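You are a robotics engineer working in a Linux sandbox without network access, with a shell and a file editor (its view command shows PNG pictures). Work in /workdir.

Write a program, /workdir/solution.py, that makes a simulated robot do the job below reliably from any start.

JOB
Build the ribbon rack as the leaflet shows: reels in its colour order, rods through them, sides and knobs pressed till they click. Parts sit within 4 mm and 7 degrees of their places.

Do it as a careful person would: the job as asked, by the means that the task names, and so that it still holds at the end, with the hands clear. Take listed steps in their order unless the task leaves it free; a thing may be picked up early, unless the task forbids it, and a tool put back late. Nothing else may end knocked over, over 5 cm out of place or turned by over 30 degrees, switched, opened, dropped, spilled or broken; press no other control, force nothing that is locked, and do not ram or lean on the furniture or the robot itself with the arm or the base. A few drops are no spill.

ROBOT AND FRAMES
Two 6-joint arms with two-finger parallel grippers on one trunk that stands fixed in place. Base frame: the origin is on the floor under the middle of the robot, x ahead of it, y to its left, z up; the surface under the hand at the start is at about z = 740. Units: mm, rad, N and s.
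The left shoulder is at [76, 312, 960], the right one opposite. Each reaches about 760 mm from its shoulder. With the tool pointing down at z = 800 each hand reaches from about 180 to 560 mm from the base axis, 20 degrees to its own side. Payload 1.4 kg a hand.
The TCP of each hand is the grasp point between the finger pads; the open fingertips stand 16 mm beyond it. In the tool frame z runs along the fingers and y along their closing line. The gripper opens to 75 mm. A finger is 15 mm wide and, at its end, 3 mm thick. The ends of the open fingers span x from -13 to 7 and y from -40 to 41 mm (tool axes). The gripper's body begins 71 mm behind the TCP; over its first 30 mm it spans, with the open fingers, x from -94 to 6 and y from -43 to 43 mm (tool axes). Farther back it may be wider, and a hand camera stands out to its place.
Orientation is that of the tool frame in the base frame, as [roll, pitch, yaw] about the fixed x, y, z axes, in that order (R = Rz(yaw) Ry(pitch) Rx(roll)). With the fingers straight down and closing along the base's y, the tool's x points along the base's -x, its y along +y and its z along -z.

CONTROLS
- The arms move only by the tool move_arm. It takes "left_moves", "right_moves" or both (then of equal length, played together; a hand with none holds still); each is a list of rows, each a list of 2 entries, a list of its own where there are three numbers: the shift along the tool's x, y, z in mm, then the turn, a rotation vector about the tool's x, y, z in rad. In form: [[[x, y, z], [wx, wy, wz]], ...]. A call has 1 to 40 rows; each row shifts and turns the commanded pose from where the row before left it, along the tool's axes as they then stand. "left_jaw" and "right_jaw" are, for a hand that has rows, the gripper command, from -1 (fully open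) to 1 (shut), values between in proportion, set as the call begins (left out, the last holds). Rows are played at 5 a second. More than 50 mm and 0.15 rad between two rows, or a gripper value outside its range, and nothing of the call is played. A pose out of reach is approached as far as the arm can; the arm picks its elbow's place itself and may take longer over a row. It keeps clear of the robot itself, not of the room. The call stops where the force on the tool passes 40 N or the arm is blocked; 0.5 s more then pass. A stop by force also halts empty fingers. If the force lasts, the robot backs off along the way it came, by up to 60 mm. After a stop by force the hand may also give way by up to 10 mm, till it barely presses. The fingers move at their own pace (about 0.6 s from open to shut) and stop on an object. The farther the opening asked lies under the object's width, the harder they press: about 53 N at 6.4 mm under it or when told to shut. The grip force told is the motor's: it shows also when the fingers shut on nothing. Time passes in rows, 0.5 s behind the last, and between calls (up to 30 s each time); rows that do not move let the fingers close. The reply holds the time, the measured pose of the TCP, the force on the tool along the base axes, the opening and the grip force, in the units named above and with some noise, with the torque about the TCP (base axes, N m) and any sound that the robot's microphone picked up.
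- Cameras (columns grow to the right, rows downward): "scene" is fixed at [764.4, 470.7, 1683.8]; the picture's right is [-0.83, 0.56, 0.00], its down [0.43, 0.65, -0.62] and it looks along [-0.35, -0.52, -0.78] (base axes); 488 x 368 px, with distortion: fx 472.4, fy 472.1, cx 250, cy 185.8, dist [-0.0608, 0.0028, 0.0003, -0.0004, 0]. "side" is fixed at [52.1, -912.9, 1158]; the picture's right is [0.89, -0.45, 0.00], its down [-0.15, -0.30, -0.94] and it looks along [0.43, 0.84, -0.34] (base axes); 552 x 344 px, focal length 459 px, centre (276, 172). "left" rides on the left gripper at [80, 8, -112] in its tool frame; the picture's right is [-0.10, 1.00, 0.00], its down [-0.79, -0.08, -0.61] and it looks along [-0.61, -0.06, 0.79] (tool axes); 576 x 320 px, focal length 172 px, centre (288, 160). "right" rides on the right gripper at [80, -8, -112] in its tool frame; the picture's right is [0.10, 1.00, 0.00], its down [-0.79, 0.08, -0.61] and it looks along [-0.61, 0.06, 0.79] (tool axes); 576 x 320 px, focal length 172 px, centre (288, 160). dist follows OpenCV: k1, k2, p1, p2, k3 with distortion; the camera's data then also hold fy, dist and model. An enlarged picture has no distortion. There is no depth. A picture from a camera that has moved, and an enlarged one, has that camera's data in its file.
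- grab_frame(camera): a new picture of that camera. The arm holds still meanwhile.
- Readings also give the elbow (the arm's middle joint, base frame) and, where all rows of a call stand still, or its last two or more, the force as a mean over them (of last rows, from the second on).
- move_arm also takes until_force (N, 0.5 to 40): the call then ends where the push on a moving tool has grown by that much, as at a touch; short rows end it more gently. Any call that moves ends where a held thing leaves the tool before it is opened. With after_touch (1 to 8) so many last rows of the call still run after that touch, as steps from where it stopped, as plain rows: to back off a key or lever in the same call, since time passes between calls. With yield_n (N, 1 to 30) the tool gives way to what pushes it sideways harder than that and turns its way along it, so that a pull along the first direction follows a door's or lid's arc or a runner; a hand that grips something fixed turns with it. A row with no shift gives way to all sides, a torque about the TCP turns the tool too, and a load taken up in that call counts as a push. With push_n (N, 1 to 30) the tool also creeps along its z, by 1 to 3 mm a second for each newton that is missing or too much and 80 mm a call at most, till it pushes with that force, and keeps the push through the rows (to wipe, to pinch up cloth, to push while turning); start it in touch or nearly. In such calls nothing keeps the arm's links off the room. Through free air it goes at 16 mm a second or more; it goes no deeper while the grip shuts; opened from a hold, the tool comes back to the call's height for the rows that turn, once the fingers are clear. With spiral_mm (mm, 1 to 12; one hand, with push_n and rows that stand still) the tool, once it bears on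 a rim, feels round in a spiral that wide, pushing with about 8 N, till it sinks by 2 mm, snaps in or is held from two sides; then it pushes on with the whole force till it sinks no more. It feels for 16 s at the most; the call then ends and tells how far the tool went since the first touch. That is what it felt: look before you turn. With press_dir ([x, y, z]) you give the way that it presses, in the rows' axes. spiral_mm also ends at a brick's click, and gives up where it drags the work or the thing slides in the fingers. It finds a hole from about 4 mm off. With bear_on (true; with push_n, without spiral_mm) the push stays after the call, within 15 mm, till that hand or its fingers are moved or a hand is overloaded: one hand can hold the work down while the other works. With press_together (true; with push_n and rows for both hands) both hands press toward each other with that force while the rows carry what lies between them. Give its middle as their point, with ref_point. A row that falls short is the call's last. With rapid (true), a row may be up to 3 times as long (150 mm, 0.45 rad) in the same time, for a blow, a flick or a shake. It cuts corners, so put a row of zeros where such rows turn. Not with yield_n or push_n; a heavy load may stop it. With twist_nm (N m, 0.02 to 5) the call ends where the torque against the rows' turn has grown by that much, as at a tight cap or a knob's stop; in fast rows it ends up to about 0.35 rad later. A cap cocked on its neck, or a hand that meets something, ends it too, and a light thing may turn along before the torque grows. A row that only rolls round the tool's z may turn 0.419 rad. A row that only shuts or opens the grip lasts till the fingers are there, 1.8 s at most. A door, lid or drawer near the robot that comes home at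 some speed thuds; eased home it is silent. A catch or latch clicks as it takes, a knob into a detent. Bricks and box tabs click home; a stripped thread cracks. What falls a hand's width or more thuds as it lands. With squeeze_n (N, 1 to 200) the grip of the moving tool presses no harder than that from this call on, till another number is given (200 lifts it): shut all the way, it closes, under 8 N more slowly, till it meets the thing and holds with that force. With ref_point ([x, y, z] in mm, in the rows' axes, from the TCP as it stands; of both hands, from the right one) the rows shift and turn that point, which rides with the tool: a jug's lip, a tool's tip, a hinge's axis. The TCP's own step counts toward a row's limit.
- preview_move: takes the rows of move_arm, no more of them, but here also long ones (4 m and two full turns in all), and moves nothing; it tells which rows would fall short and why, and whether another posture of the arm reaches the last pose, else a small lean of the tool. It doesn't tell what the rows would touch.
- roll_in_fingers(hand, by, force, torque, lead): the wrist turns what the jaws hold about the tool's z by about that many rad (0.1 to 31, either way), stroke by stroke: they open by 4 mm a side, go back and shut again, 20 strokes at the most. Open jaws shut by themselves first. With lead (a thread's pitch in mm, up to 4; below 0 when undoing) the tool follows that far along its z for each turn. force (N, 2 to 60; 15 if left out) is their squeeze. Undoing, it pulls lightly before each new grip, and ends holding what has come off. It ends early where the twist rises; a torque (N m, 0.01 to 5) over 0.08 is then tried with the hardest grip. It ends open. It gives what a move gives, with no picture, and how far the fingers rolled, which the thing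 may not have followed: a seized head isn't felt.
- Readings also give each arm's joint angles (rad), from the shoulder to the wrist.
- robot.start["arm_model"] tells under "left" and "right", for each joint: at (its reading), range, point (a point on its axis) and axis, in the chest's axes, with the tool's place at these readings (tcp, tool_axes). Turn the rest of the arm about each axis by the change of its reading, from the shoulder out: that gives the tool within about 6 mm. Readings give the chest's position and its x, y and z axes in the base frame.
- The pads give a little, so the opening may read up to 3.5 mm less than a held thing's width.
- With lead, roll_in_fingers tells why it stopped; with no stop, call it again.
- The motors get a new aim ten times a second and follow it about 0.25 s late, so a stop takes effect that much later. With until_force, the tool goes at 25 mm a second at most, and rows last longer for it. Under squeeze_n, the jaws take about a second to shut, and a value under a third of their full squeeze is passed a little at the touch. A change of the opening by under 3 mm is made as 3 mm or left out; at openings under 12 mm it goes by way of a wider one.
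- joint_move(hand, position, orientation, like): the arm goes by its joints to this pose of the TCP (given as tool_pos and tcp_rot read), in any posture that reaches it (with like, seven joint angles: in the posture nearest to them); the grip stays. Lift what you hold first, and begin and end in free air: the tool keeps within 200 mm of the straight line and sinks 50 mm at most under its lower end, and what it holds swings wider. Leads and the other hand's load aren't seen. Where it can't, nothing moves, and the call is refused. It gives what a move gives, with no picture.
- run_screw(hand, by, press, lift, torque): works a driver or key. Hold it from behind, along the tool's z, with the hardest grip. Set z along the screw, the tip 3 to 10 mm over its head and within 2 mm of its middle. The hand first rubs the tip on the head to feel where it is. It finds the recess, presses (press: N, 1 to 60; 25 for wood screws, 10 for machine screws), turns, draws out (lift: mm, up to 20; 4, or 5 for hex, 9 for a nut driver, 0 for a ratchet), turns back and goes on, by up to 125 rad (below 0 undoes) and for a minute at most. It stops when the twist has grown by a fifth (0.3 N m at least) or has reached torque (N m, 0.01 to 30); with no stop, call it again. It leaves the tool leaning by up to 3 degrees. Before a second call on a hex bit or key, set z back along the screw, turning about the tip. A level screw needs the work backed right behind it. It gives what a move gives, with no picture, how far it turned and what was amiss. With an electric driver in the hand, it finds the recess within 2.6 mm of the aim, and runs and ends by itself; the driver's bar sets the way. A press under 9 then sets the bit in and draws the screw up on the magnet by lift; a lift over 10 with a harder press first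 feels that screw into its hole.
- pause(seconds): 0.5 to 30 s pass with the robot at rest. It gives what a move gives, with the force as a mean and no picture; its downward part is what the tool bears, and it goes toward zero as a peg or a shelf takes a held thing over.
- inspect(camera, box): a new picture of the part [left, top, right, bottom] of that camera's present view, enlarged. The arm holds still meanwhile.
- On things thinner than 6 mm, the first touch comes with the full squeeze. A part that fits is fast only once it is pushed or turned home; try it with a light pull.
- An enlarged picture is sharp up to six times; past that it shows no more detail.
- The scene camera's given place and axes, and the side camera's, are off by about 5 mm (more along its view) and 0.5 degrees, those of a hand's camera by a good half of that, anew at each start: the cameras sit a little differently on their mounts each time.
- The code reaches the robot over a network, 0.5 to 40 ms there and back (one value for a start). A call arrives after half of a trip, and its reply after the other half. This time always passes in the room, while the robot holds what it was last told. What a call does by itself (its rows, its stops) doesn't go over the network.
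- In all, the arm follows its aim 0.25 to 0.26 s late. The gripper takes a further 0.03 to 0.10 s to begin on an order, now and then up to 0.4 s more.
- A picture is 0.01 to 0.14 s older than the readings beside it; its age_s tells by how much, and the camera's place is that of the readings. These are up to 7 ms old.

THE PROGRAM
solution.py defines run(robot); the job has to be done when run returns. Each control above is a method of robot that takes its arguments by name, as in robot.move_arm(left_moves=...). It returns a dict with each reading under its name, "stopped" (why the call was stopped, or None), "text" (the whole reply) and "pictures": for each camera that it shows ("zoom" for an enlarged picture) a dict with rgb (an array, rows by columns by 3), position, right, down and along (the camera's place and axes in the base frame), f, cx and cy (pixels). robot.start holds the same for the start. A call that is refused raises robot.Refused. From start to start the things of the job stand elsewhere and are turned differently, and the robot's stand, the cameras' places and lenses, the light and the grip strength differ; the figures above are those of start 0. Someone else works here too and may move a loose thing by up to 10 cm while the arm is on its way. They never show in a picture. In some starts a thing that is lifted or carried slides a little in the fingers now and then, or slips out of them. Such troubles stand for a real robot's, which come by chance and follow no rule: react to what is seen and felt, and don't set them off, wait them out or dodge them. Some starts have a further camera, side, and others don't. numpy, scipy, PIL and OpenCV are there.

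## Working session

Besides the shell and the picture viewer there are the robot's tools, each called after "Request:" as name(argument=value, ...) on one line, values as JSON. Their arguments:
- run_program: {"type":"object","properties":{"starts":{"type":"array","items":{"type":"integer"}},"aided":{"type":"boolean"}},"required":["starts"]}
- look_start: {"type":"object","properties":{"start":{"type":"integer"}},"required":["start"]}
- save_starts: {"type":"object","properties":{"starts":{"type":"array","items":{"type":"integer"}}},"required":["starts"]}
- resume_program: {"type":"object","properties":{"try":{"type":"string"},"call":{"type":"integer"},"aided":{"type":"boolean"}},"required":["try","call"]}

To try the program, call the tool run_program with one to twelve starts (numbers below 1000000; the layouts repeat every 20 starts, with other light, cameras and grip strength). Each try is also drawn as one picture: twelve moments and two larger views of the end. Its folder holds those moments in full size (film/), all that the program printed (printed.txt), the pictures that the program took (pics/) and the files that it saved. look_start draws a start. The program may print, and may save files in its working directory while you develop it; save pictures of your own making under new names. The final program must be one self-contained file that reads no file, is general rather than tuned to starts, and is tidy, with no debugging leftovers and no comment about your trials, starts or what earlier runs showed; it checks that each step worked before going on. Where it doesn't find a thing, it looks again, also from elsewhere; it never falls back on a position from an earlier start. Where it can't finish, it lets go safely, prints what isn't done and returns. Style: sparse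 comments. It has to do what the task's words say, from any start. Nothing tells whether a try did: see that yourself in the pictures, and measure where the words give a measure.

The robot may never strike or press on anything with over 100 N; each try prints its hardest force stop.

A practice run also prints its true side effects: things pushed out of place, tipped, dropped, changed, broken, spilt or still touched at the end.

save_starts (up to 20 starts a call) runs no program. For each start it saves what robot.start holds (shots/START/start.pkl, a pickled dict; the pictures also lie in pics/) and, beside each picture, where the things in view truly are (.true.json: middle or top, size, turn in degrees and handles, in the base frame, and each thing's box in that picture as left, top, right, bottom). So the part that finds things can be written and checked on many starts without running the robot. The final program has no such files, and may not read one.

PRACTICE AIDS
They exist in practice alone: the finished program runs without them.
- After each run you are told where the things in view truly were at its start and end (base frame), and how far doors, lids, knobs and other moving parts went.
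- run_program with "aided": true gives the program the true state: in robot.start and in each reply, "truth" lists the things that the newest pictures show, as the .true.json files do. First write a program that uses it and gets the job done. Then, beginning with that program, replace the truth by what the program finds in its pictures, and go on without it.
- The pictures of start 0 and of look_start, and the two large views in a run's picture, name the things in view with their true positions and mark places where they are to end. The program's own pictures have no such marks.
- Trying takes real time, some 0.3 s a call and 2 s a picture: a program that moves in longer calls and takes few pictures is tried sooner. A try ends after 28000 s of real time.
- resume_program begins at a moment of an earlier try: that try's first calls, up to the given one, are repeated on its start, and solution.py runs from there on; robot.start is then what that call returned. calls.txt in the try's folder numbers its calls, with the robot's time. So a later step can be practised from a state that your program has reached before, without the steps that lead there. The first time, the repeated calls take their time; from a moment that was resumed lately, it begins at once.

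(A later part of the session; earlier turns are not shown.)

```bash
cd /workdir && ls && wc -l src/*.py hooks.py
```

```text
build.py
dev.py
devlib.py
ed.py
eyes.pkl
eyes2.pkl
eyes6.pkl
go.sh
hooks.py
lg.sh
mont.py
ov.sh
pics
plot.py
rect.py
runs
shots
sm.sh
solution.py
src
start0
t1.py
t10.py
t11.py
t12.py
t13.py
t14.py
t15.py
t16.py
t17.py
t19.py
t2.py
t20.py
t21.py
t22.py
t3.py
t4.py
t5.py
t6.py
t7.py
t8.py
t9.py
v
x1.py
x10.py
x2.py
x3.py
x4.py
x5.py
x6.py
x7.py
x8.py
x9.py
    75 src/a_math.py
   121 src/b_shapes.py
    78 src/c_kit.py
    18 src/c_kit2.py
   183 src/d_vision.py
    97 src/d_vision2.py
    54 src/d_vision3.py
    95 src/d_vision4.py
    58 src/e_chain.py
   141 src/f_arm.py
   265 src/g_cell.py
   155 src/h_plan.py
    94 src/i_a_find.py
   125 src/i_b_handle.py
   237 src/j_rack.py
   129 src/k_job.py
   135 hooks.py
  2060 total
```

```bash
cd /workdir && cat src/a_math.py src/b_shapes.py src/c_kit.py src/c_kit2.py
```

```text
import copy
import itertools
from collections import Counter, namedtuple

import cv2
import numpy as np
from scipy.spatial import ConvexHull
from scipy.spatial.transform import Rotation

EX, EY, EZ = np.eye(3)
RANDOM = np.random.default_rng(0)


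def rot(v):
    v = np.asarray(v, float)
    return cv2.Rodrigues(v)[0] if v.ndim == 1 else Rotation.from_rotvec(v.reshape(-1, 3)).as_matrix().reshape(v.shape + (3,))


def rotvec(R):
    return Rotation.from_matrix(R).as_rotvec()


def unit(v):
    v = np.asarray(v, float)
    return v / (np.linalg.norm(v, axis=-1, keepdims=True) + 1e-12)


def norm(v):
    return float(np.linalg.norm(v))


def pose(p=(0, 0, 0), R=np.eye(3)):
    T = np.zeros(np.broadcast_shapes(np.shape(p)[:-1], np.shape(R)[:-2]) + (4, 4))
    T[..., :3, :3], T[..., :3, 3], T[..., 3, 3] = R, p, 1
    return T


def turn(axis, degrees):
    return pose(R=rot(np.multiply.outer(np.radians(degrees), axis)))


def inv(T):
    return np.linalg.inv(T)


def apply(T, X):
    return np.asarray(X, float) @ T[:3, :3].T + T[:3, 3]


def nudged(T, d):
    """T shifted by d[:3] and turned about its own origin by d[3:], both in the outer frame."""
    d = np.asarray(d, float)
    return pose(T[..., :3, 3] + d[..., :3], rot(d[..., 3:]) @ T[..., :3, :3] if d.shape[-1] > 3 else T[..., :3, :3])


def gap(A, B):
    """The nudge that takes A to B."""
    return np.concatenate([B[..., :3, 3] - A[..., :3, 3], rotvec(B[..., :3, :3] @ A[..., :3, :3].swapaxes(-1, -2))], -1)


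def lever(offset):
    """Turns a nudge about one point into the same nudge about the point `offset` farther."""
    A = np.eye(6)
    A[:3, 3:] = np.cross(offset, np.eye(3))
    return A


def swing(a, b):
    """The least rotation that takes direction a to direction b."""
    c = np.cross(unit(a), unit(b))
    return rot(unit(c) * np.arctan2(norm(c), unit(a) @ unit(b)))


def lattice(*axes):
    return np.stack(np.meshgrid(*axes, indexing="ij"), -1).reshape(-1, len(axes))
class Solid:
    """A convex piece: a box, a cylinder along one axis, or the hull of some points."""

    def __init__(self, lo, hi, colour, axis=None, points=None, edges=True):
        self.lo, self.hi = np.array(lo, float), np.array(hi, float)
        self.mid, self.half = (self.lo + self.hi) / 2, (self.hi - self.lo) / 2
        self.colour, self.axis, self.edges = np.array(colour, float), axis, edges
        self.reach = norm(self.half)
        corners = np.array(list(itertools.product((-1, 1), repeat=3))) * self.half + self.mid
        if axis is not None:
            ring = self._ring(np.arange(24) * np.pi / 12)
            tip = np.eye(3)[axis]
            self.normals = np.vstack([tip, -tip, ring])
            self.offsets = self.normals @ self.mid + np.linalg.norm(self.normals * self.half, axis=1)
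            self.points = np.vstack([self.mid + (ring[::2] + s * tip) * self.half for s in (-1, 1)])
            return
        self.points = corners if points is None else np.array(points, float)
        planes = np.unique(ConvexHull(self.points).equations.round(6), axis=0)
        self.normals, self.offsets = planes[:, :3], -planes[:, 3]
        on = np.abs(self.points @ self.normals.T - self.offsets) < 1e-3
        self.lines = [(self.points[i], self.points[j]) for i, j in itertools.combinations(range(len(on)), 2)
                      if (on[i] & on[j]).sum() >= 2]

    def _ring(self, a):
        ring = np.zeros((len(a), 3))
        ring[:, (self.axis + 1) % 3], ring[:, (self.axis + 2) % 3] = np.cos(a), np.sin(a)
        return ring

    def outline(self, eye, step):
        """Points and tangents along the edges, with a cylinder's limbs as seen from eye."""
        out, lines = [], []
        if self.axis is None:
            lines = self.lines
        else:
            tip, r = np.eye(3)[self.axis], self.half[(self.axis + 1) % 3]
            n = max(12, int(2 * np.pi * r / step))
            a = (np.arange(n) + 0.5) * 2 * np.pi / n
            for s in (-1, 1):
                out.append((self.mid + (self._ring(a) + s * tip) * self.half, self._ring(a + np.pi / 2)))
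            e = eye - self.mid
            u, v = e[(self.axis + 1) % 3], e[(self.axis + 2) % 3]
            if np.hypot(u, v) > r:
                limbs = self._ring(np.arctan2(v, u) + np.array([-1, 1]) * np.arccos(r / np.hypot(u, v)))
                lines = [(self.mid + (w - tip) * self.half, self.mid + (w + tip) * self.half) for w in limbs]
        for a, b in lines:
            length = norm(b - a)
            if length > 0.6 * step:
                n = max(1, int(length / step))
                out.append((a + np.outer((np.arange(n) + 0.5) / n, b - a), np.tile((b - a) / length, (n, 1))))
        if not out:
            return np.zeros((0, 3)), np.zeros((0, 3))
        return np.vstack([o[0] for o in out]), np.vstack([o[1] for o in out])

    def skin(self):
        """Points along the edges, for telling what comes near what."""
        if self.reach > 400:
            return np.zeros((0, 3))
        return np.vstack([self.outline(self.mid + 1e3 * w, 2 + self.reach / 10)[0] for w in
                          ([EZ] if self.axis is None else np.delete(np.eye(3), self.axis, 0))])

    def distance(self, X):
        return (X @ self.normals.T - self.offsets).max(-1)


def box(x, y, z, colour, **kw):
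    return Solid(*zip(sorted(x), sorted(y), sorted(z)), colour, **kw)


def cylinder(axis, span, radius, colour, at=(0, 0, 0), **kw):
    lo, hi = np.array(at, float) - radius, np.array(at, float) + radius
    lo[axis], hi[axis] = sorted(span)
    return Solid(lo, hi, colour, axis=axis, **kw)


def hull(points, colour, **kw):
    return Solid(np.min(points, 0), np.max(points, 0), colour, points=points, **kw)


class Body:
    def __init__(self, name, solids, T, kind=None):
        self.name, self.solids, self.T, self.kind = name, solids, T, kind or name
        self.lo, self.hi = np.array([s.lo for s in solids]), np.array([s.hi for s in solids])
        self.skin = np.vstack([s.skin() for s in solids])
        self.middle = (self.lo.min(0) + self.hi.max(0)) / 2
        self.reach = norm(self.hi.max(0) - self.middle)

    @property
    def at(self):
        return self.T[:3, 3]

    @property
    def centre(self):
        return apply(self.T, self.middle)

    def surface(self, count=130):
        """Points spread evenly over the surface, measured from the middle, with their normals and colours."""
        X = RANDOM.uniform(self.lo.min(0) - 1, self.hi.max(0) + 1, (20000, 3))
        depths = [X @ s.normals.T - s.offsets for s in self.solids]
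        outside = np.array([d.max(1) for d in depths])
        rows = np.flatnonzero(np.abs(outside.min(0)) < 0.5)[:count]
        owners = outside.argmin(0)[rows]
        normals = [self.solids[k].normals[depths[k][i].argmax()] for i, k in zip(rows, owners)]
        return X[rows] - self.middle, np.array(normals), np.array([self.solids[k].colour for k in owners])

    def distance(self, X, limit):
        """Roughly the least distance of the points from the body, if it is under the limit."""
        X = (X - self.at) @ self.T[:3, :3]
        if len(X):
            for i in np.flatnonzero(((X.min(0) < self.hi + limit) & (X.max(0) > self.lo - limit)).all(1)):
                limit = min(limit, self.solids[i].distance(X).min())
        return limit


def clearance(these, those, limit=20):
    for a in these:
        skin = apply(a.T, a.skin)
        for b in those:
            if norm(a.centre - b.centre) < a.reach + b.reach + limit:
                limit = b.distance(skin, limit)
                limit = a.distance(apply(b.T, b.skin), limit)
    return limit
# The kit's drawing. Its frame lies on the mat, under the middle of the rack; the label faces -x.
MAT, TABLE, BLOCK = (118, 129, 128), (187, 163, 112), (143, 126, 92)
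WALNUT, OAK, WHITE, BORE = (109, 84, 65), (181, 134, 81), (210, 206, 198), (95, 92, 88)
SHADOW, PLASTIC = (45, 30, 20), (38, 38, 38)
RIBBON = dict(red=(198, 65, 58), orange=(199, 117, 48), yellow=(218, 193, 59), green=(73, 135, 69),
              teal=(65, 166, 147), blue=(64, 100, 164), purple=(113, 76, 140), pink=(190, 122, 128))
MAT_X, MAT_Y, GRID = (-115, 185), (-430, 430), 20
DECK, ROW, PITCH, SIDE_Y, AXLE, SIDE_TOP = 18.0, 45.0, 26.45, 61.1, 45.2, 89.6
HEAD_Y, KNOB_Y, RAIL_Z = 67.0, -77.0, 95.4
CRADLES = dict(red=(115, -165), blue=(115, -235), purple=(-45, -165), green=(-45, -235),
               teal=(115, 165), yellow=(115, 235), orange=(-45, 165), pink=(-45, 235))
STORE_X = 35


def mat_solids():
    s = [box(MAT_X, MAT_Y, (-10, 0), MAT), box((-3000, 3000), (-3000, 3000), (-40, -10), TABLE, edges=False)]
    for x, y in CRADLES.values():
        s += [box((x + k * 16.7, x + k * 24.7), (y - 10.7, y + 10.7), (0, 7.1), BLOCK) for k in (-1, 1)]
    for g in (-1, 1):
        s.append(box((131, 159), (g * 36, g * 44), (0, 7.7), BLOCK))
        for k in (-1, 1):
            s.append(box((STORE_X + k * 9, STORE_X + k * 14), (g * 190, g * 210), (0, 3.7), BLOCK))
            s.append(box((STORE_X - 35, STORE_X + 35), (g * 375 + k * 6.6, g * 375 + k * 11.6), (0, 11.7), BLOCK))
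            s += [box((x - 4, x + 4), (g * 305 + k * 5.7, g * 305 + k * 10.5), (0, 18.8), BLOCK) for x in (-15, 85)]
    return s


def base_solids():
    s = [box((-91.7, 84.7), (-84.7, 84.7), (0, DECK - 0.1), WALNUT),
         box((-89, -73.7), (-40, 40), (DECK - 1, DECK + 0.2), (235, 232, 220))]
    for g in (-1, 1):
        x = g * ROW
        s.append(box((-40.6, 40.6), (g * 54.8, g * 67.4), (DECK - 1, DECK + 0.05), SHADOW))
        s += [box((x + k * 19.8, x + k * 24.9), (-54.3, 54.3), (DECK, DECK + 7.9), WALNUT) for k in (-1, 1)]
        s += [box((x - 19.8, x + 19.8), (k * PITCH - 1.5, k * PITCH + 1.5), (DECK, DECK + 7.9), WALNUT) for k in range(-2, 3)]
    return s


def reel_solids(colour):
    return [cylinder(1, (-10.7, -9.5), 27, WHITE), cylinder(1, (9.5, 10.7), 27, WHITE),
            cylinder(1, (-9.5, 9.5), 26.6, colour), cylinder(1, (-10.75, 10.75), 23, colour),
            cylinder(1, (-10.8, 10.8), 10.5, WHITE), cylinder(1, (-10.85, 10.85), 7.8, BORE)]


def side_solids():
    """Origin at the middle of the shoulder that comes to lie on the deck."""
    top = SIDE_TOP - DECK
    holes = [cylinder(1, (-5.9, 5.9), 5.7, (90, 60, 32), at=(g * ROW, 0, AXLE - DECK)) for g in (-1, 1)]
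    return [box((-71.7, 71.7), (-5.85, 5.85), (0, top - 0.2), OAK), box((-40, 40), (-5.85, 5.85), (-12.3, 0), OAK),
            cylinder(2, (top - 0.2, top + 10.4), 4, OAK)] + holes


def rod_solids():
    """Origin under the head; the tip points along -y."""
    return [cylinder(1, (2, 14), 10.95, OAK), cylinder(1, (0, 16), 9, OAK), cylinder(1, (-144, 0), 4.95, OAK),
            cylinder(1, (-148, -144), 3.3, OAK, edges=False)]


def knob_solids():
    """The hole opens toward +y."""
    return [cylinder(1, (-8, 9.9), 10.9, WALNUT), cylinder(1, (-10, -8), 9, WALNUT), cylinder(1, (9, 9.95), 5.1, SHADOW)]


def rail_solids():
    holes = [cylinder(2, (-5.8, 5.8), 4.65, SHADOW, at=(0, g * SIDE_Y, 0)) for g in (-1, 1)]
    return [box((-10.75, 10.75), (-75.7, 75.7), (-5.75, 5.75), WALNUT)] + holes


def kit_bodies():
    """Every part where the kit stores it."""
    bodies = [Body("mat", mat_solids(), pose()), Body("base", base_solids(), pose()),
              Body("rail", rail_solids(), pose((145, 0, 14)))]
    bodies += [Body(c + " reel", reel_solids(RIBBON[c]), pose((x, y, 27)), "reel") for c, (x, y) in CRADLES.items()]
    for word, g in (("left", 1), ("right", -1)):
        bodies += [Body(word + " side", side_solids(), pose((STORE_X, g * 375, 12.5)), "side"),
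                   Body(word + " rod", rod_solids(), pose((STORE_X - 66, g * 305, 19), rot(EZ * np.pi / 2)), "rod"),
                   Body(word + " knob", knob_solids(), pose((STORE_X, g * 200, 10.8)), "knob")]
    return {b.name: b for b in bodies}
def finger_solids(sign):
    """One finger in the tool's axes, its pad at y = 0."""
    def piece(*levels, **kw):
        return hull([(x, sign * y, z) for z, back, outer in levels for x in (back, 6.5) for y in (0, outer)], PLASTIC, **kw)
    fin = [(x, sign * y, z) for x, z, outer in ((-50, -30, 8), (-50, -57, 20), (-94, -45, 12), (-94, -57, 14)) for y in (0, outer)]
    return [piece((16, -5, 2.2), (-12, -30, 7.3)), piece((-12, -30, 7.3), (-30, -52, 14), (-52, -52, 23.5)),
            piece((-52, -52, 23.5), (-76, -48, 23.5), edges=False), hull(fin, PLASTIC, edges=False)]


def palm_solids():
    return [box((-94, 7), (-43, 43), (-92, -64), PLASTIC, edges=False),
            cylinder(2, (-200, -92), 32, PLASTIC, at=(-44, 0, 0), edges=False)]


def camera_solids(y):
    cube = lattice((-14, 14), (-14, 14), (-26, 2)) @ rot(-0.66 * EY).T + (80, y, -112)
    stick = [(x, y + dy, z + dz) for x, z in ((-14, -150), (85, -130)) for dy in (-8, 8) for dz in (-9, 9)]
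    return [hull(cube, PLASTIC, edges=False), hull(stick, PLASTIC, edges=False)]
```

```bash
cd /workdir && cat src/d_vision.py src/d_vision2.py src/d_vision3.py src/d_vision4.py
```

```text
HUE = np.array([[0.4, 0.4, 0.4], [1.5, 0, -1.5], [-1, 2, -1]], np.float32).T


class Eye:
    """A camera pose (x right, y down, z along) that several pictures may share."""

    def __init__(self, T):
        self.T = T


class View:
    def __init__(self, picture, eye):
        self.eye, self.f = eye, float(picture["f"])
        self.centre = np.array([picture["cx"], picture["cy"]], float) - 0.5
        rgb = np.ascontiguousarray(picture["rgb"][..., :3])
        if picture.get("dist") is not None:
            K = np.array([[self.f, 0, self.centre[0]], [0, picture.get("fy", self.f), self.centre[1]], [0, 0, 1]])
            flat = K.copy()
            flat[1, 1] = self.f
            rgb = cv2.undistort(rgb, K, np.array(picture["dist"], float), None, flat)
        self.rgb = rgb
        self.size = np.array(rgb.shape[1::-1])
        self.tone = cv2.GaussianBlur(tone(rgb), (0, 0), 0.7)

    def project(self, X):
        C = apply(inv(self.eye.T), X)
        return self.centre + self.f * C[..., :2] / np.maximum(C[..., 2:], 1.0), C[..., 2]

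    def rays(self, uv):
        d = (np.asarray(uv, float) - self.centre) / self.f
        return np.concatenate([d, np.ones(d.shape[:-1] + (1,))], -1) @ self.eye.T[:3, :3].T

    def inside(self, uv, margin=0):
        return ((uv >= margin) & (uv <= self.size - 1 - margin)).all(-1)


def tone(rgb):
    return np.log(np.asarray(rgb, np.float32) + 25)


def camera_pose(picture):
    R = np.column_stack([picture[k] for k in ("right", "down", "along")])
    return pose(picture["position"], Rotation.from_matrix(R).as_matrix())


def cast(bodies, origin, rays):
    """First hit of each ray: its depth, the solid's running number and its shaded colour."""
    depth, which = np.full(len(rays), np.inf), np.full(len(rays), -1)
    colour = np.zeros((len(rays), 3))
    length = np.linalg.norm(rays, axis=1)
    k = -1
    for body in bodies:
        R = body.T[:3, :3]
        o, d = (origin - body.at) @ R, rays @ R
        mids = np.array([s.mid for s in body.solids]) - o
        reach = np.array([s.reach for s in body.solids])
        slack = (mids ** 2).sum(1) - reach ** 2
        near = (mids @ d.T >= np.sqrt(np.maximum(slack, 0))[:, None] * length) | (slack < 0)[:, None]
        for s, mask in zip(body.solids, near):
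            k += 1
            i = np.flatnonzero(mask)
            if not len(i):
                continue
            slope = d[i] @ s.normals.T + 1e-12
            t = (s.offsets - s.normals @ o) / slope
            entering = np.where(slope < 0, t, -np.inf)
            face = entering.argmax(1)
            enter = entering[np.arange(len(i)), face]
            hit = (enter < np.where(slope > 0, t, np.inf).min(1)) & (enter > 0) & (enter < depth[i])
            i, up = i[hit], s.normals[face[hit]] @ R[2]
            depth[i], which[i] = enter[hit], k
            colour[i] = s.colour * (0.68 + 0.32 * up[:, None])
    return depth, which, colour


class Edges:
    """Visible points of the model's edges in one view, with the change of colour expected across each.

    An edge is `faint` where like colours meet, so that only the light tells which side is the brighter.
    """

    def __init__(self, view, bodies, wanted, spacing=7.0, grid=True):
        self.view, self.bodies = view, bodies
        eye = view.eye.T[:3, 3]
        parts, k = [], -1
        for b, body in enumerate(bodies):
            local = apply(inv(body.T), eye)
            for s in body.solids:
                k += 1
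                if body not in wanted or not s.edges:
                    continue
                uv, z = view.project(apply(body.T, s.mid))
                if z < -s.reach or (z > 2 * s.reach and not view.inside(uv, -2.5 * view.f * s.reach / z)):
                    continue
                P, D = s.outline(local, max(1.0, spacing * max(norm(local - s.mid), 80) / view.f))
                parts.append((P, D, np.full(len(P), b), np.full(len(P), k), np.zeros(len(P), bool)))
            if body.name == "mat" and body in wanted and grid:
                P, D = grid_marks()
                first = k + 1 - len(body.solids)
                parts.append((P, D, np.full(len(P), b), np.full(len(P), first), np.ones(len(P), bool)))
        parts.append((np.zeros((0, 3)), np.zeros((0, 3)), np.zeros(0, int), np.zeros(0, int), np.zeros(0, bool)))
        self.P, self.D, self.body, self.solid, self.ridge = (np.concatenate(c) for c in zip(*parts))
        X, D = self.world()
        self.uv, z = view.project(X)
        t = view.project(X + 0.1 * D)[0] - self.uv
        self.tangent = unit(t)
        self.normal = self.tangent[:, ::-1] * [1, -1]
        self.z = z
        across = np.abs((unit(X - eye) * np.cross(D, EZ)).sum(1))
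        fine = view.f / np.maximum(z, 1) * np.sqrt(np.maximum(1 - across ** 2, 0)) > 0.75
        slant = np.linalg.norm(t, axis=1) * 10 * z / view.f
        sparse = slant > np.where(self.ridge, 0.25, 0.05 + 0.2 * (np.arange(len(z)) * 0.618 % 1))
        self.keep((z > 20) & view.inside(self.uv, 4) & sparse & (fine | ~self.ridge))
        wide = np.where(self.ridge, 3.0, 1.1)[:, None] * self.normal
        n = len(self.uv)
        depth, which, colour = cast(bodies, eye, view.rays(np.vstack([self.uv - wide, self.uv + wide])))
        own = (which.reshape(2, n) == self.solid)
        clear = depth.reshape(2, n).min(0) > self.z - 2.0 - 6 * self.z / view.f
        change = tone(colour[n:]) - tone(colour[:n])
        self.change = np.where(self.ridge[:, None], 0.1, change)
        self.faint = ~self.ridge & (np.linalg.norm(change, axis=1) < 0.22)
        self.change[self.faint] = 0.25
        inner = self.faint & (np.abs(np.diff(np.minimum(depth, 1e5).reshape(2, n), axis=0)[0]) < 4 + 12 * self.z / view.f)
        outline = own.any(0) & clear & (which.reshape(2, n) >= 0).all(0)
        self.keep(np.where(self.ridge, own.all(0), outline & ~(inner | self.faint & own.all(0))))

    def keep(self, mask):
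        for name, value in list(vars(self).items()):
            if isinstance(value, np.ndarray):
                setattr(self, name, value[mask])

    def world(self):
        T = np.array([b.T for b in self.bodies])[self.body]
        return np.einsum("nij,nj->ni", T[:, :3, :3], self.P) + T[:, :3, 3], np.einsum("nij,nj->ni", T[:, :3, :3], self.D)

    def search(self, reach):
        """How well the picture answers at each whole offset along the normals, and the best three spots."""
        n = len(self.uv)
        self.answer = np.zeros((n, 2 * reach + 3))
        self.spots, self.strength = np.zeros((n, 3)), np.zeros((n, 3))
        if not n:
            return
        offsets = np.arange(-reach - 3, reach + 4)
        line = self.uv[:, None] + offsets[:, None] * self.normal[:, None]
        profile = np.zeros((n, len(offsets), 3))
        for along in (-2.0, -0.7, 0.7, 2.0):
            at = (line + along * self.tangent[:, None]).astype(np.float32)
            profile += cv2.remap(self.view.tone, at[..., 0], at[..., 1], cv2.INTER_LINEAR, borderMode=cv2.BORDER_REPLICATE) / 4
        step = profile[:, 3:-1] - profile[:, 1:-3]
        crest = np.minimum(profile[:, 2:-2] - profile[:, :-4], profile[:, 2:-2] - profile[:, 4:]).mean(2)
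        bend = (profile[:, 2:-2] - (profile[:, :-4] + profile[:, 4:]) / 2).mean(2)
        size = np.linalg.norm(self.change, axis=1)[:, None]
        fit = np.einsum("nkc,nc->nk", step, self.change) / size
        fit[self.faint] = np.abs(fit[self.faint])
        alike = np.clip((fit / (np.linalg.norm(step, axis=2) + 1e-6) - 0.45) / 0.35, 0, 1)
        ridge = self.ridge[:, None]
        raw = np.where(ridge, bend, fit)
        self.answer = np.where(ridge, np.clip(crest / 0.035, 0, 1) * (crest < 0.3),
                               np.clip(fit / (0.1 + 0.22 * size), 0, 1) * alike)
        a, b, c = raw[:, :-2], raw[:, 1:-1], raw[:, 2:]
        peak = np.where((b > a) & (b >= c) & (self.answer[:, 1:-1] > 0.3), self.answer[:, 1:-1] + 0.3 * np.tanh(b), 0)
        best = np.argsort(-peak, axis=1)[:, :3]
        fine = np.arange(-reach, reach + 1) + 0.5 * (a - c) / np.minimum(a - 2 * b + c, -1e-9) * (peak > 0)
        self.spots = np.take_along_axis(fine, best, 1)
        self.strength = np.minimum(np.take_along_axis(peak, best, 1), 1)

    def residuals(self, scale):
        """Distance to the likeliest spot, its weight, and its slope with respect to a shift of the point."""
        X = self.world()[0]
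        uv, z = self.view.project(X)
        miss = self.spots - ((uv - self.uv) * self.normal).sum(1)[:, None]
        weight = self.strength / (1 + (miss / scale) ** 2) ** 2
        pick = weight.argmax(1)[:, None]
        flat = (uv - self.view.centre) / self.view.f
        slope = np.column_stack([self.normal, -(self.normal * flat).sum(1)]) * (self.view.f / z)[:, None]
        return X, np.take_along_axis(miss, pick, 1)[:, 0], np.take_along_axis(weight, pick, 1)[:, 0], slope @ self.view.eye.T[:3, :3].T


def grid_marks():
    xs, ys = (np.arange(lo + GRID, hi, GRID) for lo, hi in (MAT_X, MAT_Y))
    a = [(x, y + k * GRID, 0) for x in xs for y in ys[:-1] for k in (0.3, 0.7)]
    b = [(x + k * GRID, y, 0) for x in xs[:-1] for y in ys for k in (0.3, 0.7)]
    return np.array(a + b), np.array([EY] * len(a) + [EX] * len(b))
def spread(shift, turn, about=(0, 0, 0)):
    """Information matrix of a nudge that is known to `shift` mm and `turn` rad at the offset `about`."""
    A = lever(about)
    return A.T @ np.diag(1 / np.r_[np.broadcast_to(shift, 3), np.broadcast_to(turn, 3)] ** 2) @ A


def fit(views, bodies, wanted, free, stages, riding=()):
    """Move the eyes and bodies in `free` (thing -> information matrix) till the edges lie on the pictures' edges.

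    Bodies in `riding` (body -> eye or body) are carried along with that one. Returns the edges and the covariances.
    """
    things, riding = list(free), dict(riding)
    slot = {t: slice(6 * i, 6 * i + 6) for i, t in enumerate(things)}
    moved = np.zeros(6 * len(things))
    prior = np.zeros((len(moved), len(moved)))
    for t in things:
        prior[slot[t], slot[t]] = free[t]
    for reach, scales in stages:
        sets = [Edges(v, bodies, wanted) for v in views]
        for E in sets:
            E.search(reach)
        for scale in np.repeat(scales, 2):
            H, g = prior.copy(), -prior @ moved
            for E in sets:
                X, miss, weight, slope = E.residuals(scale)
                A = np.zeros((len(X), len(moved)))

                def pull(thing, rows, sign):
                    if thing in slot:
                        A[rows, slot[thing]] += sign * np.hstack([slope[rows], np.cross(X[rows] - thing.T[:3, 3], slope[rows])])

                pull(E.view.eye, slice(None), -1)
                for b in np.unique(E.body):
                    pull(bodies[b], E.body == b, 1)
                    pull(riding.get(bodies[b]), E.body == b, 1)
                weight = weight / (1.5 * scale) ** 2
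                H, g = H + (A.T * weight) @ A, g + (A.T * weight) @ miss
            step = np.linalg.solve(H, g)
            moved += step
            for t in sorted(things, key=lambda t: isinstance(t, Eye)):
                before, t.T = t.T, nudged(t.T, step[slot[t]])
                for body, eye in riding.items():
                    if eye is t:
                        body.T = t.T @ inv(before) @ body.T
    C = np.linalg.inv(H)
    return sets, {t: C[slot[t], slot[t]] for t in things}


def agreement(sets, bodies=None, unseen=0.0):
    """The share of expected edge points that the pictures confirm; it tends to `unseen` where there are few."""
    hits = total = 0
    for E in sets:
        rows = ~E.faint & np.isin(E.body, [i for i, b in enumerate(E.bodies) if bodies is None or b in bodies])
        if rows.any():
            hits, total = hits + (E.residuals(1.5)[2][rows] > 0.3).sum(), total + rows.sum()
    return (hits + 6 * unseen) / (total + 6)


def scan(E, moves, blur=1.6, most=500):
    """Score of each rigid move (4 x 4, in the kit's frame) of the edge points."""
    rows = np.flatnonzero(~E.ridge & ~E.faint)
    if not len(rows):
        return np.zeros(len(moves))
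    rows = rows[np.linspace(0, len(rows) - 1, min(most, len(rows))).astype(int)]
    soft = cv2.GaussianBlur(E.view.tone, (0, 0), blur)
    slopes = np.stack(np.gradient(soft, axis=(1, 0)), -1).reshape(-1, 6) * 2.5 * blur
    size = np.linalg.norm(E.change[rows], axis=1)
    expect = (unit(E.change[rows])[:, :, None] * E.normal[rows][:, None]).reshape(-1, 6).astype(np.float32)
    X = np.c_[E.world()[0][rows], np.ones(len(rows))]
    scores = []
    for chunk in np.array_split(inv(E.view.eye.T) @ moves, len(moves) // 400 + 1):
        C = X @ chunk[:, :3].transpose(0, 2, 1)
        uv = np.rint(E.view.centre + E.view.f * C[..., :2] / np.maximum(C[..., 2:], 1)).astype(int)
        seen = E.view.inside(uv)
        got = slopes[(uv[..., 1] * E.view.size[0] + uv[..., 0]) * seen]
        along = (got * expect).sum(-1)
        alike = np.clip(along / (np.linalg.norm(got, axis=-1) + 0.03), 0, 1)
        scores.append((np.clip(along / (0.1 + 0.3 * size), 0, 1) * alike ** 2 * seen).mean(1))
    return np.concatenate(scores)


def turns_about(point, vectors):
    return pose(point, rot(vectors)) @ pose(-point)


def peaks(scores, places, apart, count):
    chosen = []
    for i in np.argsort(-scores)[:2000]:
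        if all(norm(places[i] - places[j]) > apart for j in chosen):
            chosen.append(i)
            if len(chosen) == count:
                break
    return chosen


WIDE = ((12, (7, 5, 3.5)), (6, (2.5, 1.7)), (4, (1.3, 1.0)))
NARROW = WIDE[1:]
def locate(view, bodies, wanted, doubt, riding=()):
    """Find the eye when it may be turned by `doubt` rad from where it is thought to be."""
    eye, start = view.eye, view.eye.T
    held = {body: inv(start) @ body.T for body in riding}
    step = max(2.4 / view.f, doubt / 12)
    steps = np.arange(-doubt, doubt + 1e-6, step)
    turns = lattice(steps, steps, np.linspace(-0.7, 0.7, 2 * int(doubt / 0.04) + 3) * doubt) @ start[:3, :3].T
    moves = turns_about(start[:3, 3], turns)
    scores = scan(Edges(view, bodies, wanted, grid=False), moves, max(1.6, 0.6 * step * view.f))
    found = []
    for i in peaks(scores, turns, 3 * step, 3):
        eye.T = inv(moves[i]) @ start
        for body, T in held.items():
            body.T = eye.T @ T
        sets, _ = fit([view], bodies, wanted, {eye: spread(15, 0.1)}, WIDE, dict.fromkeys(riding, eye))
        found.append((agreement(sets), eye.T))
        if found[-1][0] > 0.55:
            break
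    score, eye.T = max(found, key=lambda f: f[0])
    for body, T in held.items():
        body.T = eye.T @ T
    return score


def find_kit(picture, bodies, height, cell=8, half=480):
    """The kit's pose in the base frame, the camera's in the kit's, and how well the picture bears them out."""
    camera = camera_pose(picture)
    view = View(picture, Eye(camera))
    xs, ys = np.arange(-half, 900 + half, cell), np.arange(-600 - half, 600 + half, cell)
    uv, depth = view.project(lattice(xs, ys, [height + 10]).reshape(len(xs), len(ys), 3))
    uv = np.where(depth[..., None] > 100, uv, -1e3).astype(np.float32)
    plan = cv2.remap(cv2.GaussianBlur(view.tone, (0, 0), 1.2), uv[..., 0], uv[..., 1], cv2.INTER_LINEAR,
                     borderValue=view.tone.mean((0, 1)).tolist())
    span = np.arange(-half, half + 1, cell)
    spots = lattice(span, span, [0])
    drawn = tone(cast(bodies, 5000 * EZ, spots - 5000 * EZ)[2]).reshape(len(span), len(span), 3)
    within = (np.abs(spots[:, :2] - (np.mean(MAT_X), 0)) < (np.ptp(MAT_X) / 2 + 25, MAT_Y[1] + 25)).all(1)
    within = within.reshape(len(span), -1).astype(np.float32)
    plan, drawn = plan @ HUE, cv2.GaussianBlur(drawn, (0, 0), 0.8) @ HUE
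    guesses = []
    for yaw in range(0, 360, 4):
        M = cv2.getRotationMatrix2D((half / cell, half / cell), yaw, 1)
        mask = cv2.warpAffine(within, M, within.shape)[..., None]
        turned = cv2.warpAffine(drawn, M, within.shape)
        match = cv2.matchTemplate(plan, (turned - (turned * mask).sum((0, 1)) / mask.sum()) * mask, cv2.TM_CCORR)
        i, j = np.unravel_index(match.argmax(), match.shape)
        guesses.append((match.max(), pose((xs[i] + half, ys[j] + half, height)) @ turn(EZ, yaw)))
    found = []
    for _, guess in sorted(guesses, key=lambda g: -g[0])[:2]:
        view.eye.T = inv(guess) @ camera
        found.append((locate(view, bodies, bodies, 0.025), view.eye.T))
    score, eye = max(found, key=lambda f: f[0])
    kit = camera @ inv(eye)
    return pose(kit[:3, 3], swing(kit[:3, 2], EZ) @ kit[:3, :3]), eye, score
FACES = np.concatenate([turn(EX, [0, 90, 180, 270]), turn(EY, [90, 270])])


def ground(X):
    on_mat = (X[..., 0] > MAT_X[0]) & (X[..., 0] < MAT_X[1]) & (np.abs(X[..., 1]) < MAT_Y[1])
    return np.where(on_mat, 0.0, -10.0)


class Clues:
    """For each colour, how much better it explains the pixels of a view than the known bodies do, from -1 to 1."""

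    def __init__(self, view, bodies, colours, step=2):
        self.view, self.step = view, step
        seen = view.tone[::step, ::step]
        pixels = lattice(range(seen.shape[0]), range(seen.shape[1]))[:, ::-1] * step
        depth, which, drawn = cast(bodies, view.eye.T[:3, 3], view.rays(pixels))
        self.depth, which, drawn = (a.reshape(seen.shape[:2] + a.shape[1:]) for a in (depth, which, tone(drawn)))
        bare = which == 0 if (which == 0).mean() > 0.05 else which <= 1
        light = np.median((seen - drawn)[bare], 0) if bare.any() else 0

        def unlike(expected, darker):
            d = (seen - expected) @ HUE
            d[..., 0] -= np.clip(d[..., 0], -darker, 0.15)
            return np.linalg.norm(d, axis=-1)

        known = np.min([unlike(np.roll(d, shift, (0, 1)) + light, 0.2) for d in (drawn, cv2.blur(drawn, (3, 3)))
                        for shift in lattice((-1, 0, 1), (-1, 0, 1))], 0)
        self.maps = np.array([np.clip((np.minimum(known, 0.6) - unlike(tone(c) + light, 0.45)) / 0.3, -1, 1) for c in colours])

    def blurred(self, pixels):
        other = copy.copy(self)
        other.maps = np.array([cv2.GaussianBlur(m, (0, 0), pixels / self.step) for m in self.maps])
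        return other

    def at(self, X, colour):
        """The clue at each point; none where that is out of sight."""
        uv, z = self.view.project(X)
        shown = self.view.inside(uv, self.step) & (z > 30)
        u, v = np.moveaxis(np.rint(uv / self.step).astype(int) * shown[..., None], -1, 0)
        return self.maps[colour, v, u] * (shown & (z < self.depth[v, u] + 12))


def likely_spots(views, others, part, count):
    """Where on the table the views show the part's colour unexplained."""
    colour = part.solids[2 if part.kind == "reel" else 0].colour
    spots = lattice(range(MAT_X[0] - 70, MAT_X[1] + 130, 7), range(-620, 621, 7), range(2, 110, 14))
    scores = -spots[:, 2] / 400 - np.linalg.norm(spots - part.centre, axis=1) / 1500
    for view in views:
        size = view.f / norm(view.eye.T[:3, 3])
        clue = Clues(view, others, [colour], 1).blurred(4 * size).at(spots, 0)
        scores = scores + np.maximum(clue, 0.4 * clue)
    return spots[peaks(scores, spots, 20 + part.reach / 2, count)]


def likely_poses(views, others, part, spot, count):
    """Poses near the spot in which the part covers the most of what looks like it, found by random search."""
    points, normals, colours = part.surface()
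    colours, shade = np.unique(colours, axis=0, return_inverse=True)
    clues = [Clues(view, others, colours) for view in views]
    best = (pose(spot) @ turn(EZ, np.arange(0, 360, 60))[:, None] @ FACES).reshape(-1, 4, 4)
    for scale in 0.8 ** np.arange(13):
        steps = RANDOM.normal(size=(len(best), 100, 6)) * RANDOM.uniform(0, scale, (len(best), 100, 1))
        shifts = steps[..., :3] * (8 + 0.6 * points.max(0)) @ best[:, :3, :3].swapaxes(-1, -2)
        trials = nudged(best[:, None], np.concatenate([shifts, steps[..., 3:] * (0.25, 0.25, 0.45)], -1))
        R = trials[..., :3, :3].swapaxes(-1, -2)
        X = points @ R + trials[..., None, :3, 3]
        air = X[..., 2].min(-1) - ground(trials[..., :3, 3])
        trials[..., 2, 3] -= np.minimum(air, 0)
        X[..., 2] -= np.minimum(air, 0)[..., None]
        scores = -0.0004 * np.clip(air, 0, 40)
        for clue in clues:
            eye = clue.view.eye.T[:3, 3]
            facing = np.maximum(normals @ R @ unit(eye - spot), 0)
            blur = (0.8 + 7 * scale) * clue.view.f / norm(eye - spot)
            scores = scores + (facing * clue.blurred(blur).at(X, shade.ravel())).mean(-1)
        best = trials[np.arange(len(best)), scores.argmax(1)]
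    shapes = np.concatenate([best[:, :3, 3], 25 * best[:, :3, 1], 25 * np.abs(best[:, :3, 2]) * (part.kind in ("side", "rail"))], 1)
    return best[peaks(scores.max(1), shapes, 8, count)] @ pose(-part.middle)


def refit(views, bodies, part, starts, information, riders=()):
    """Fit the part's edges from each of these poses, leave it in the best, and tell how well the views bear that out."""
    found = []
    for T in starts:
        move([part, *riders], T @ inv(part.T))
        sets, _ = fit(views, bodies, [part, *riders], {part: information}, WIDE, dict.fromkeys(riders, part))
        found.append((agreement(sets), part.T))
    score, T = max(found, key=lambda f: f[0])
    move([part, *riders], T @ inv(part.T))
    return score


def move(bodies, T):
    for body in bodies:
        body.T = T @ body.T
```

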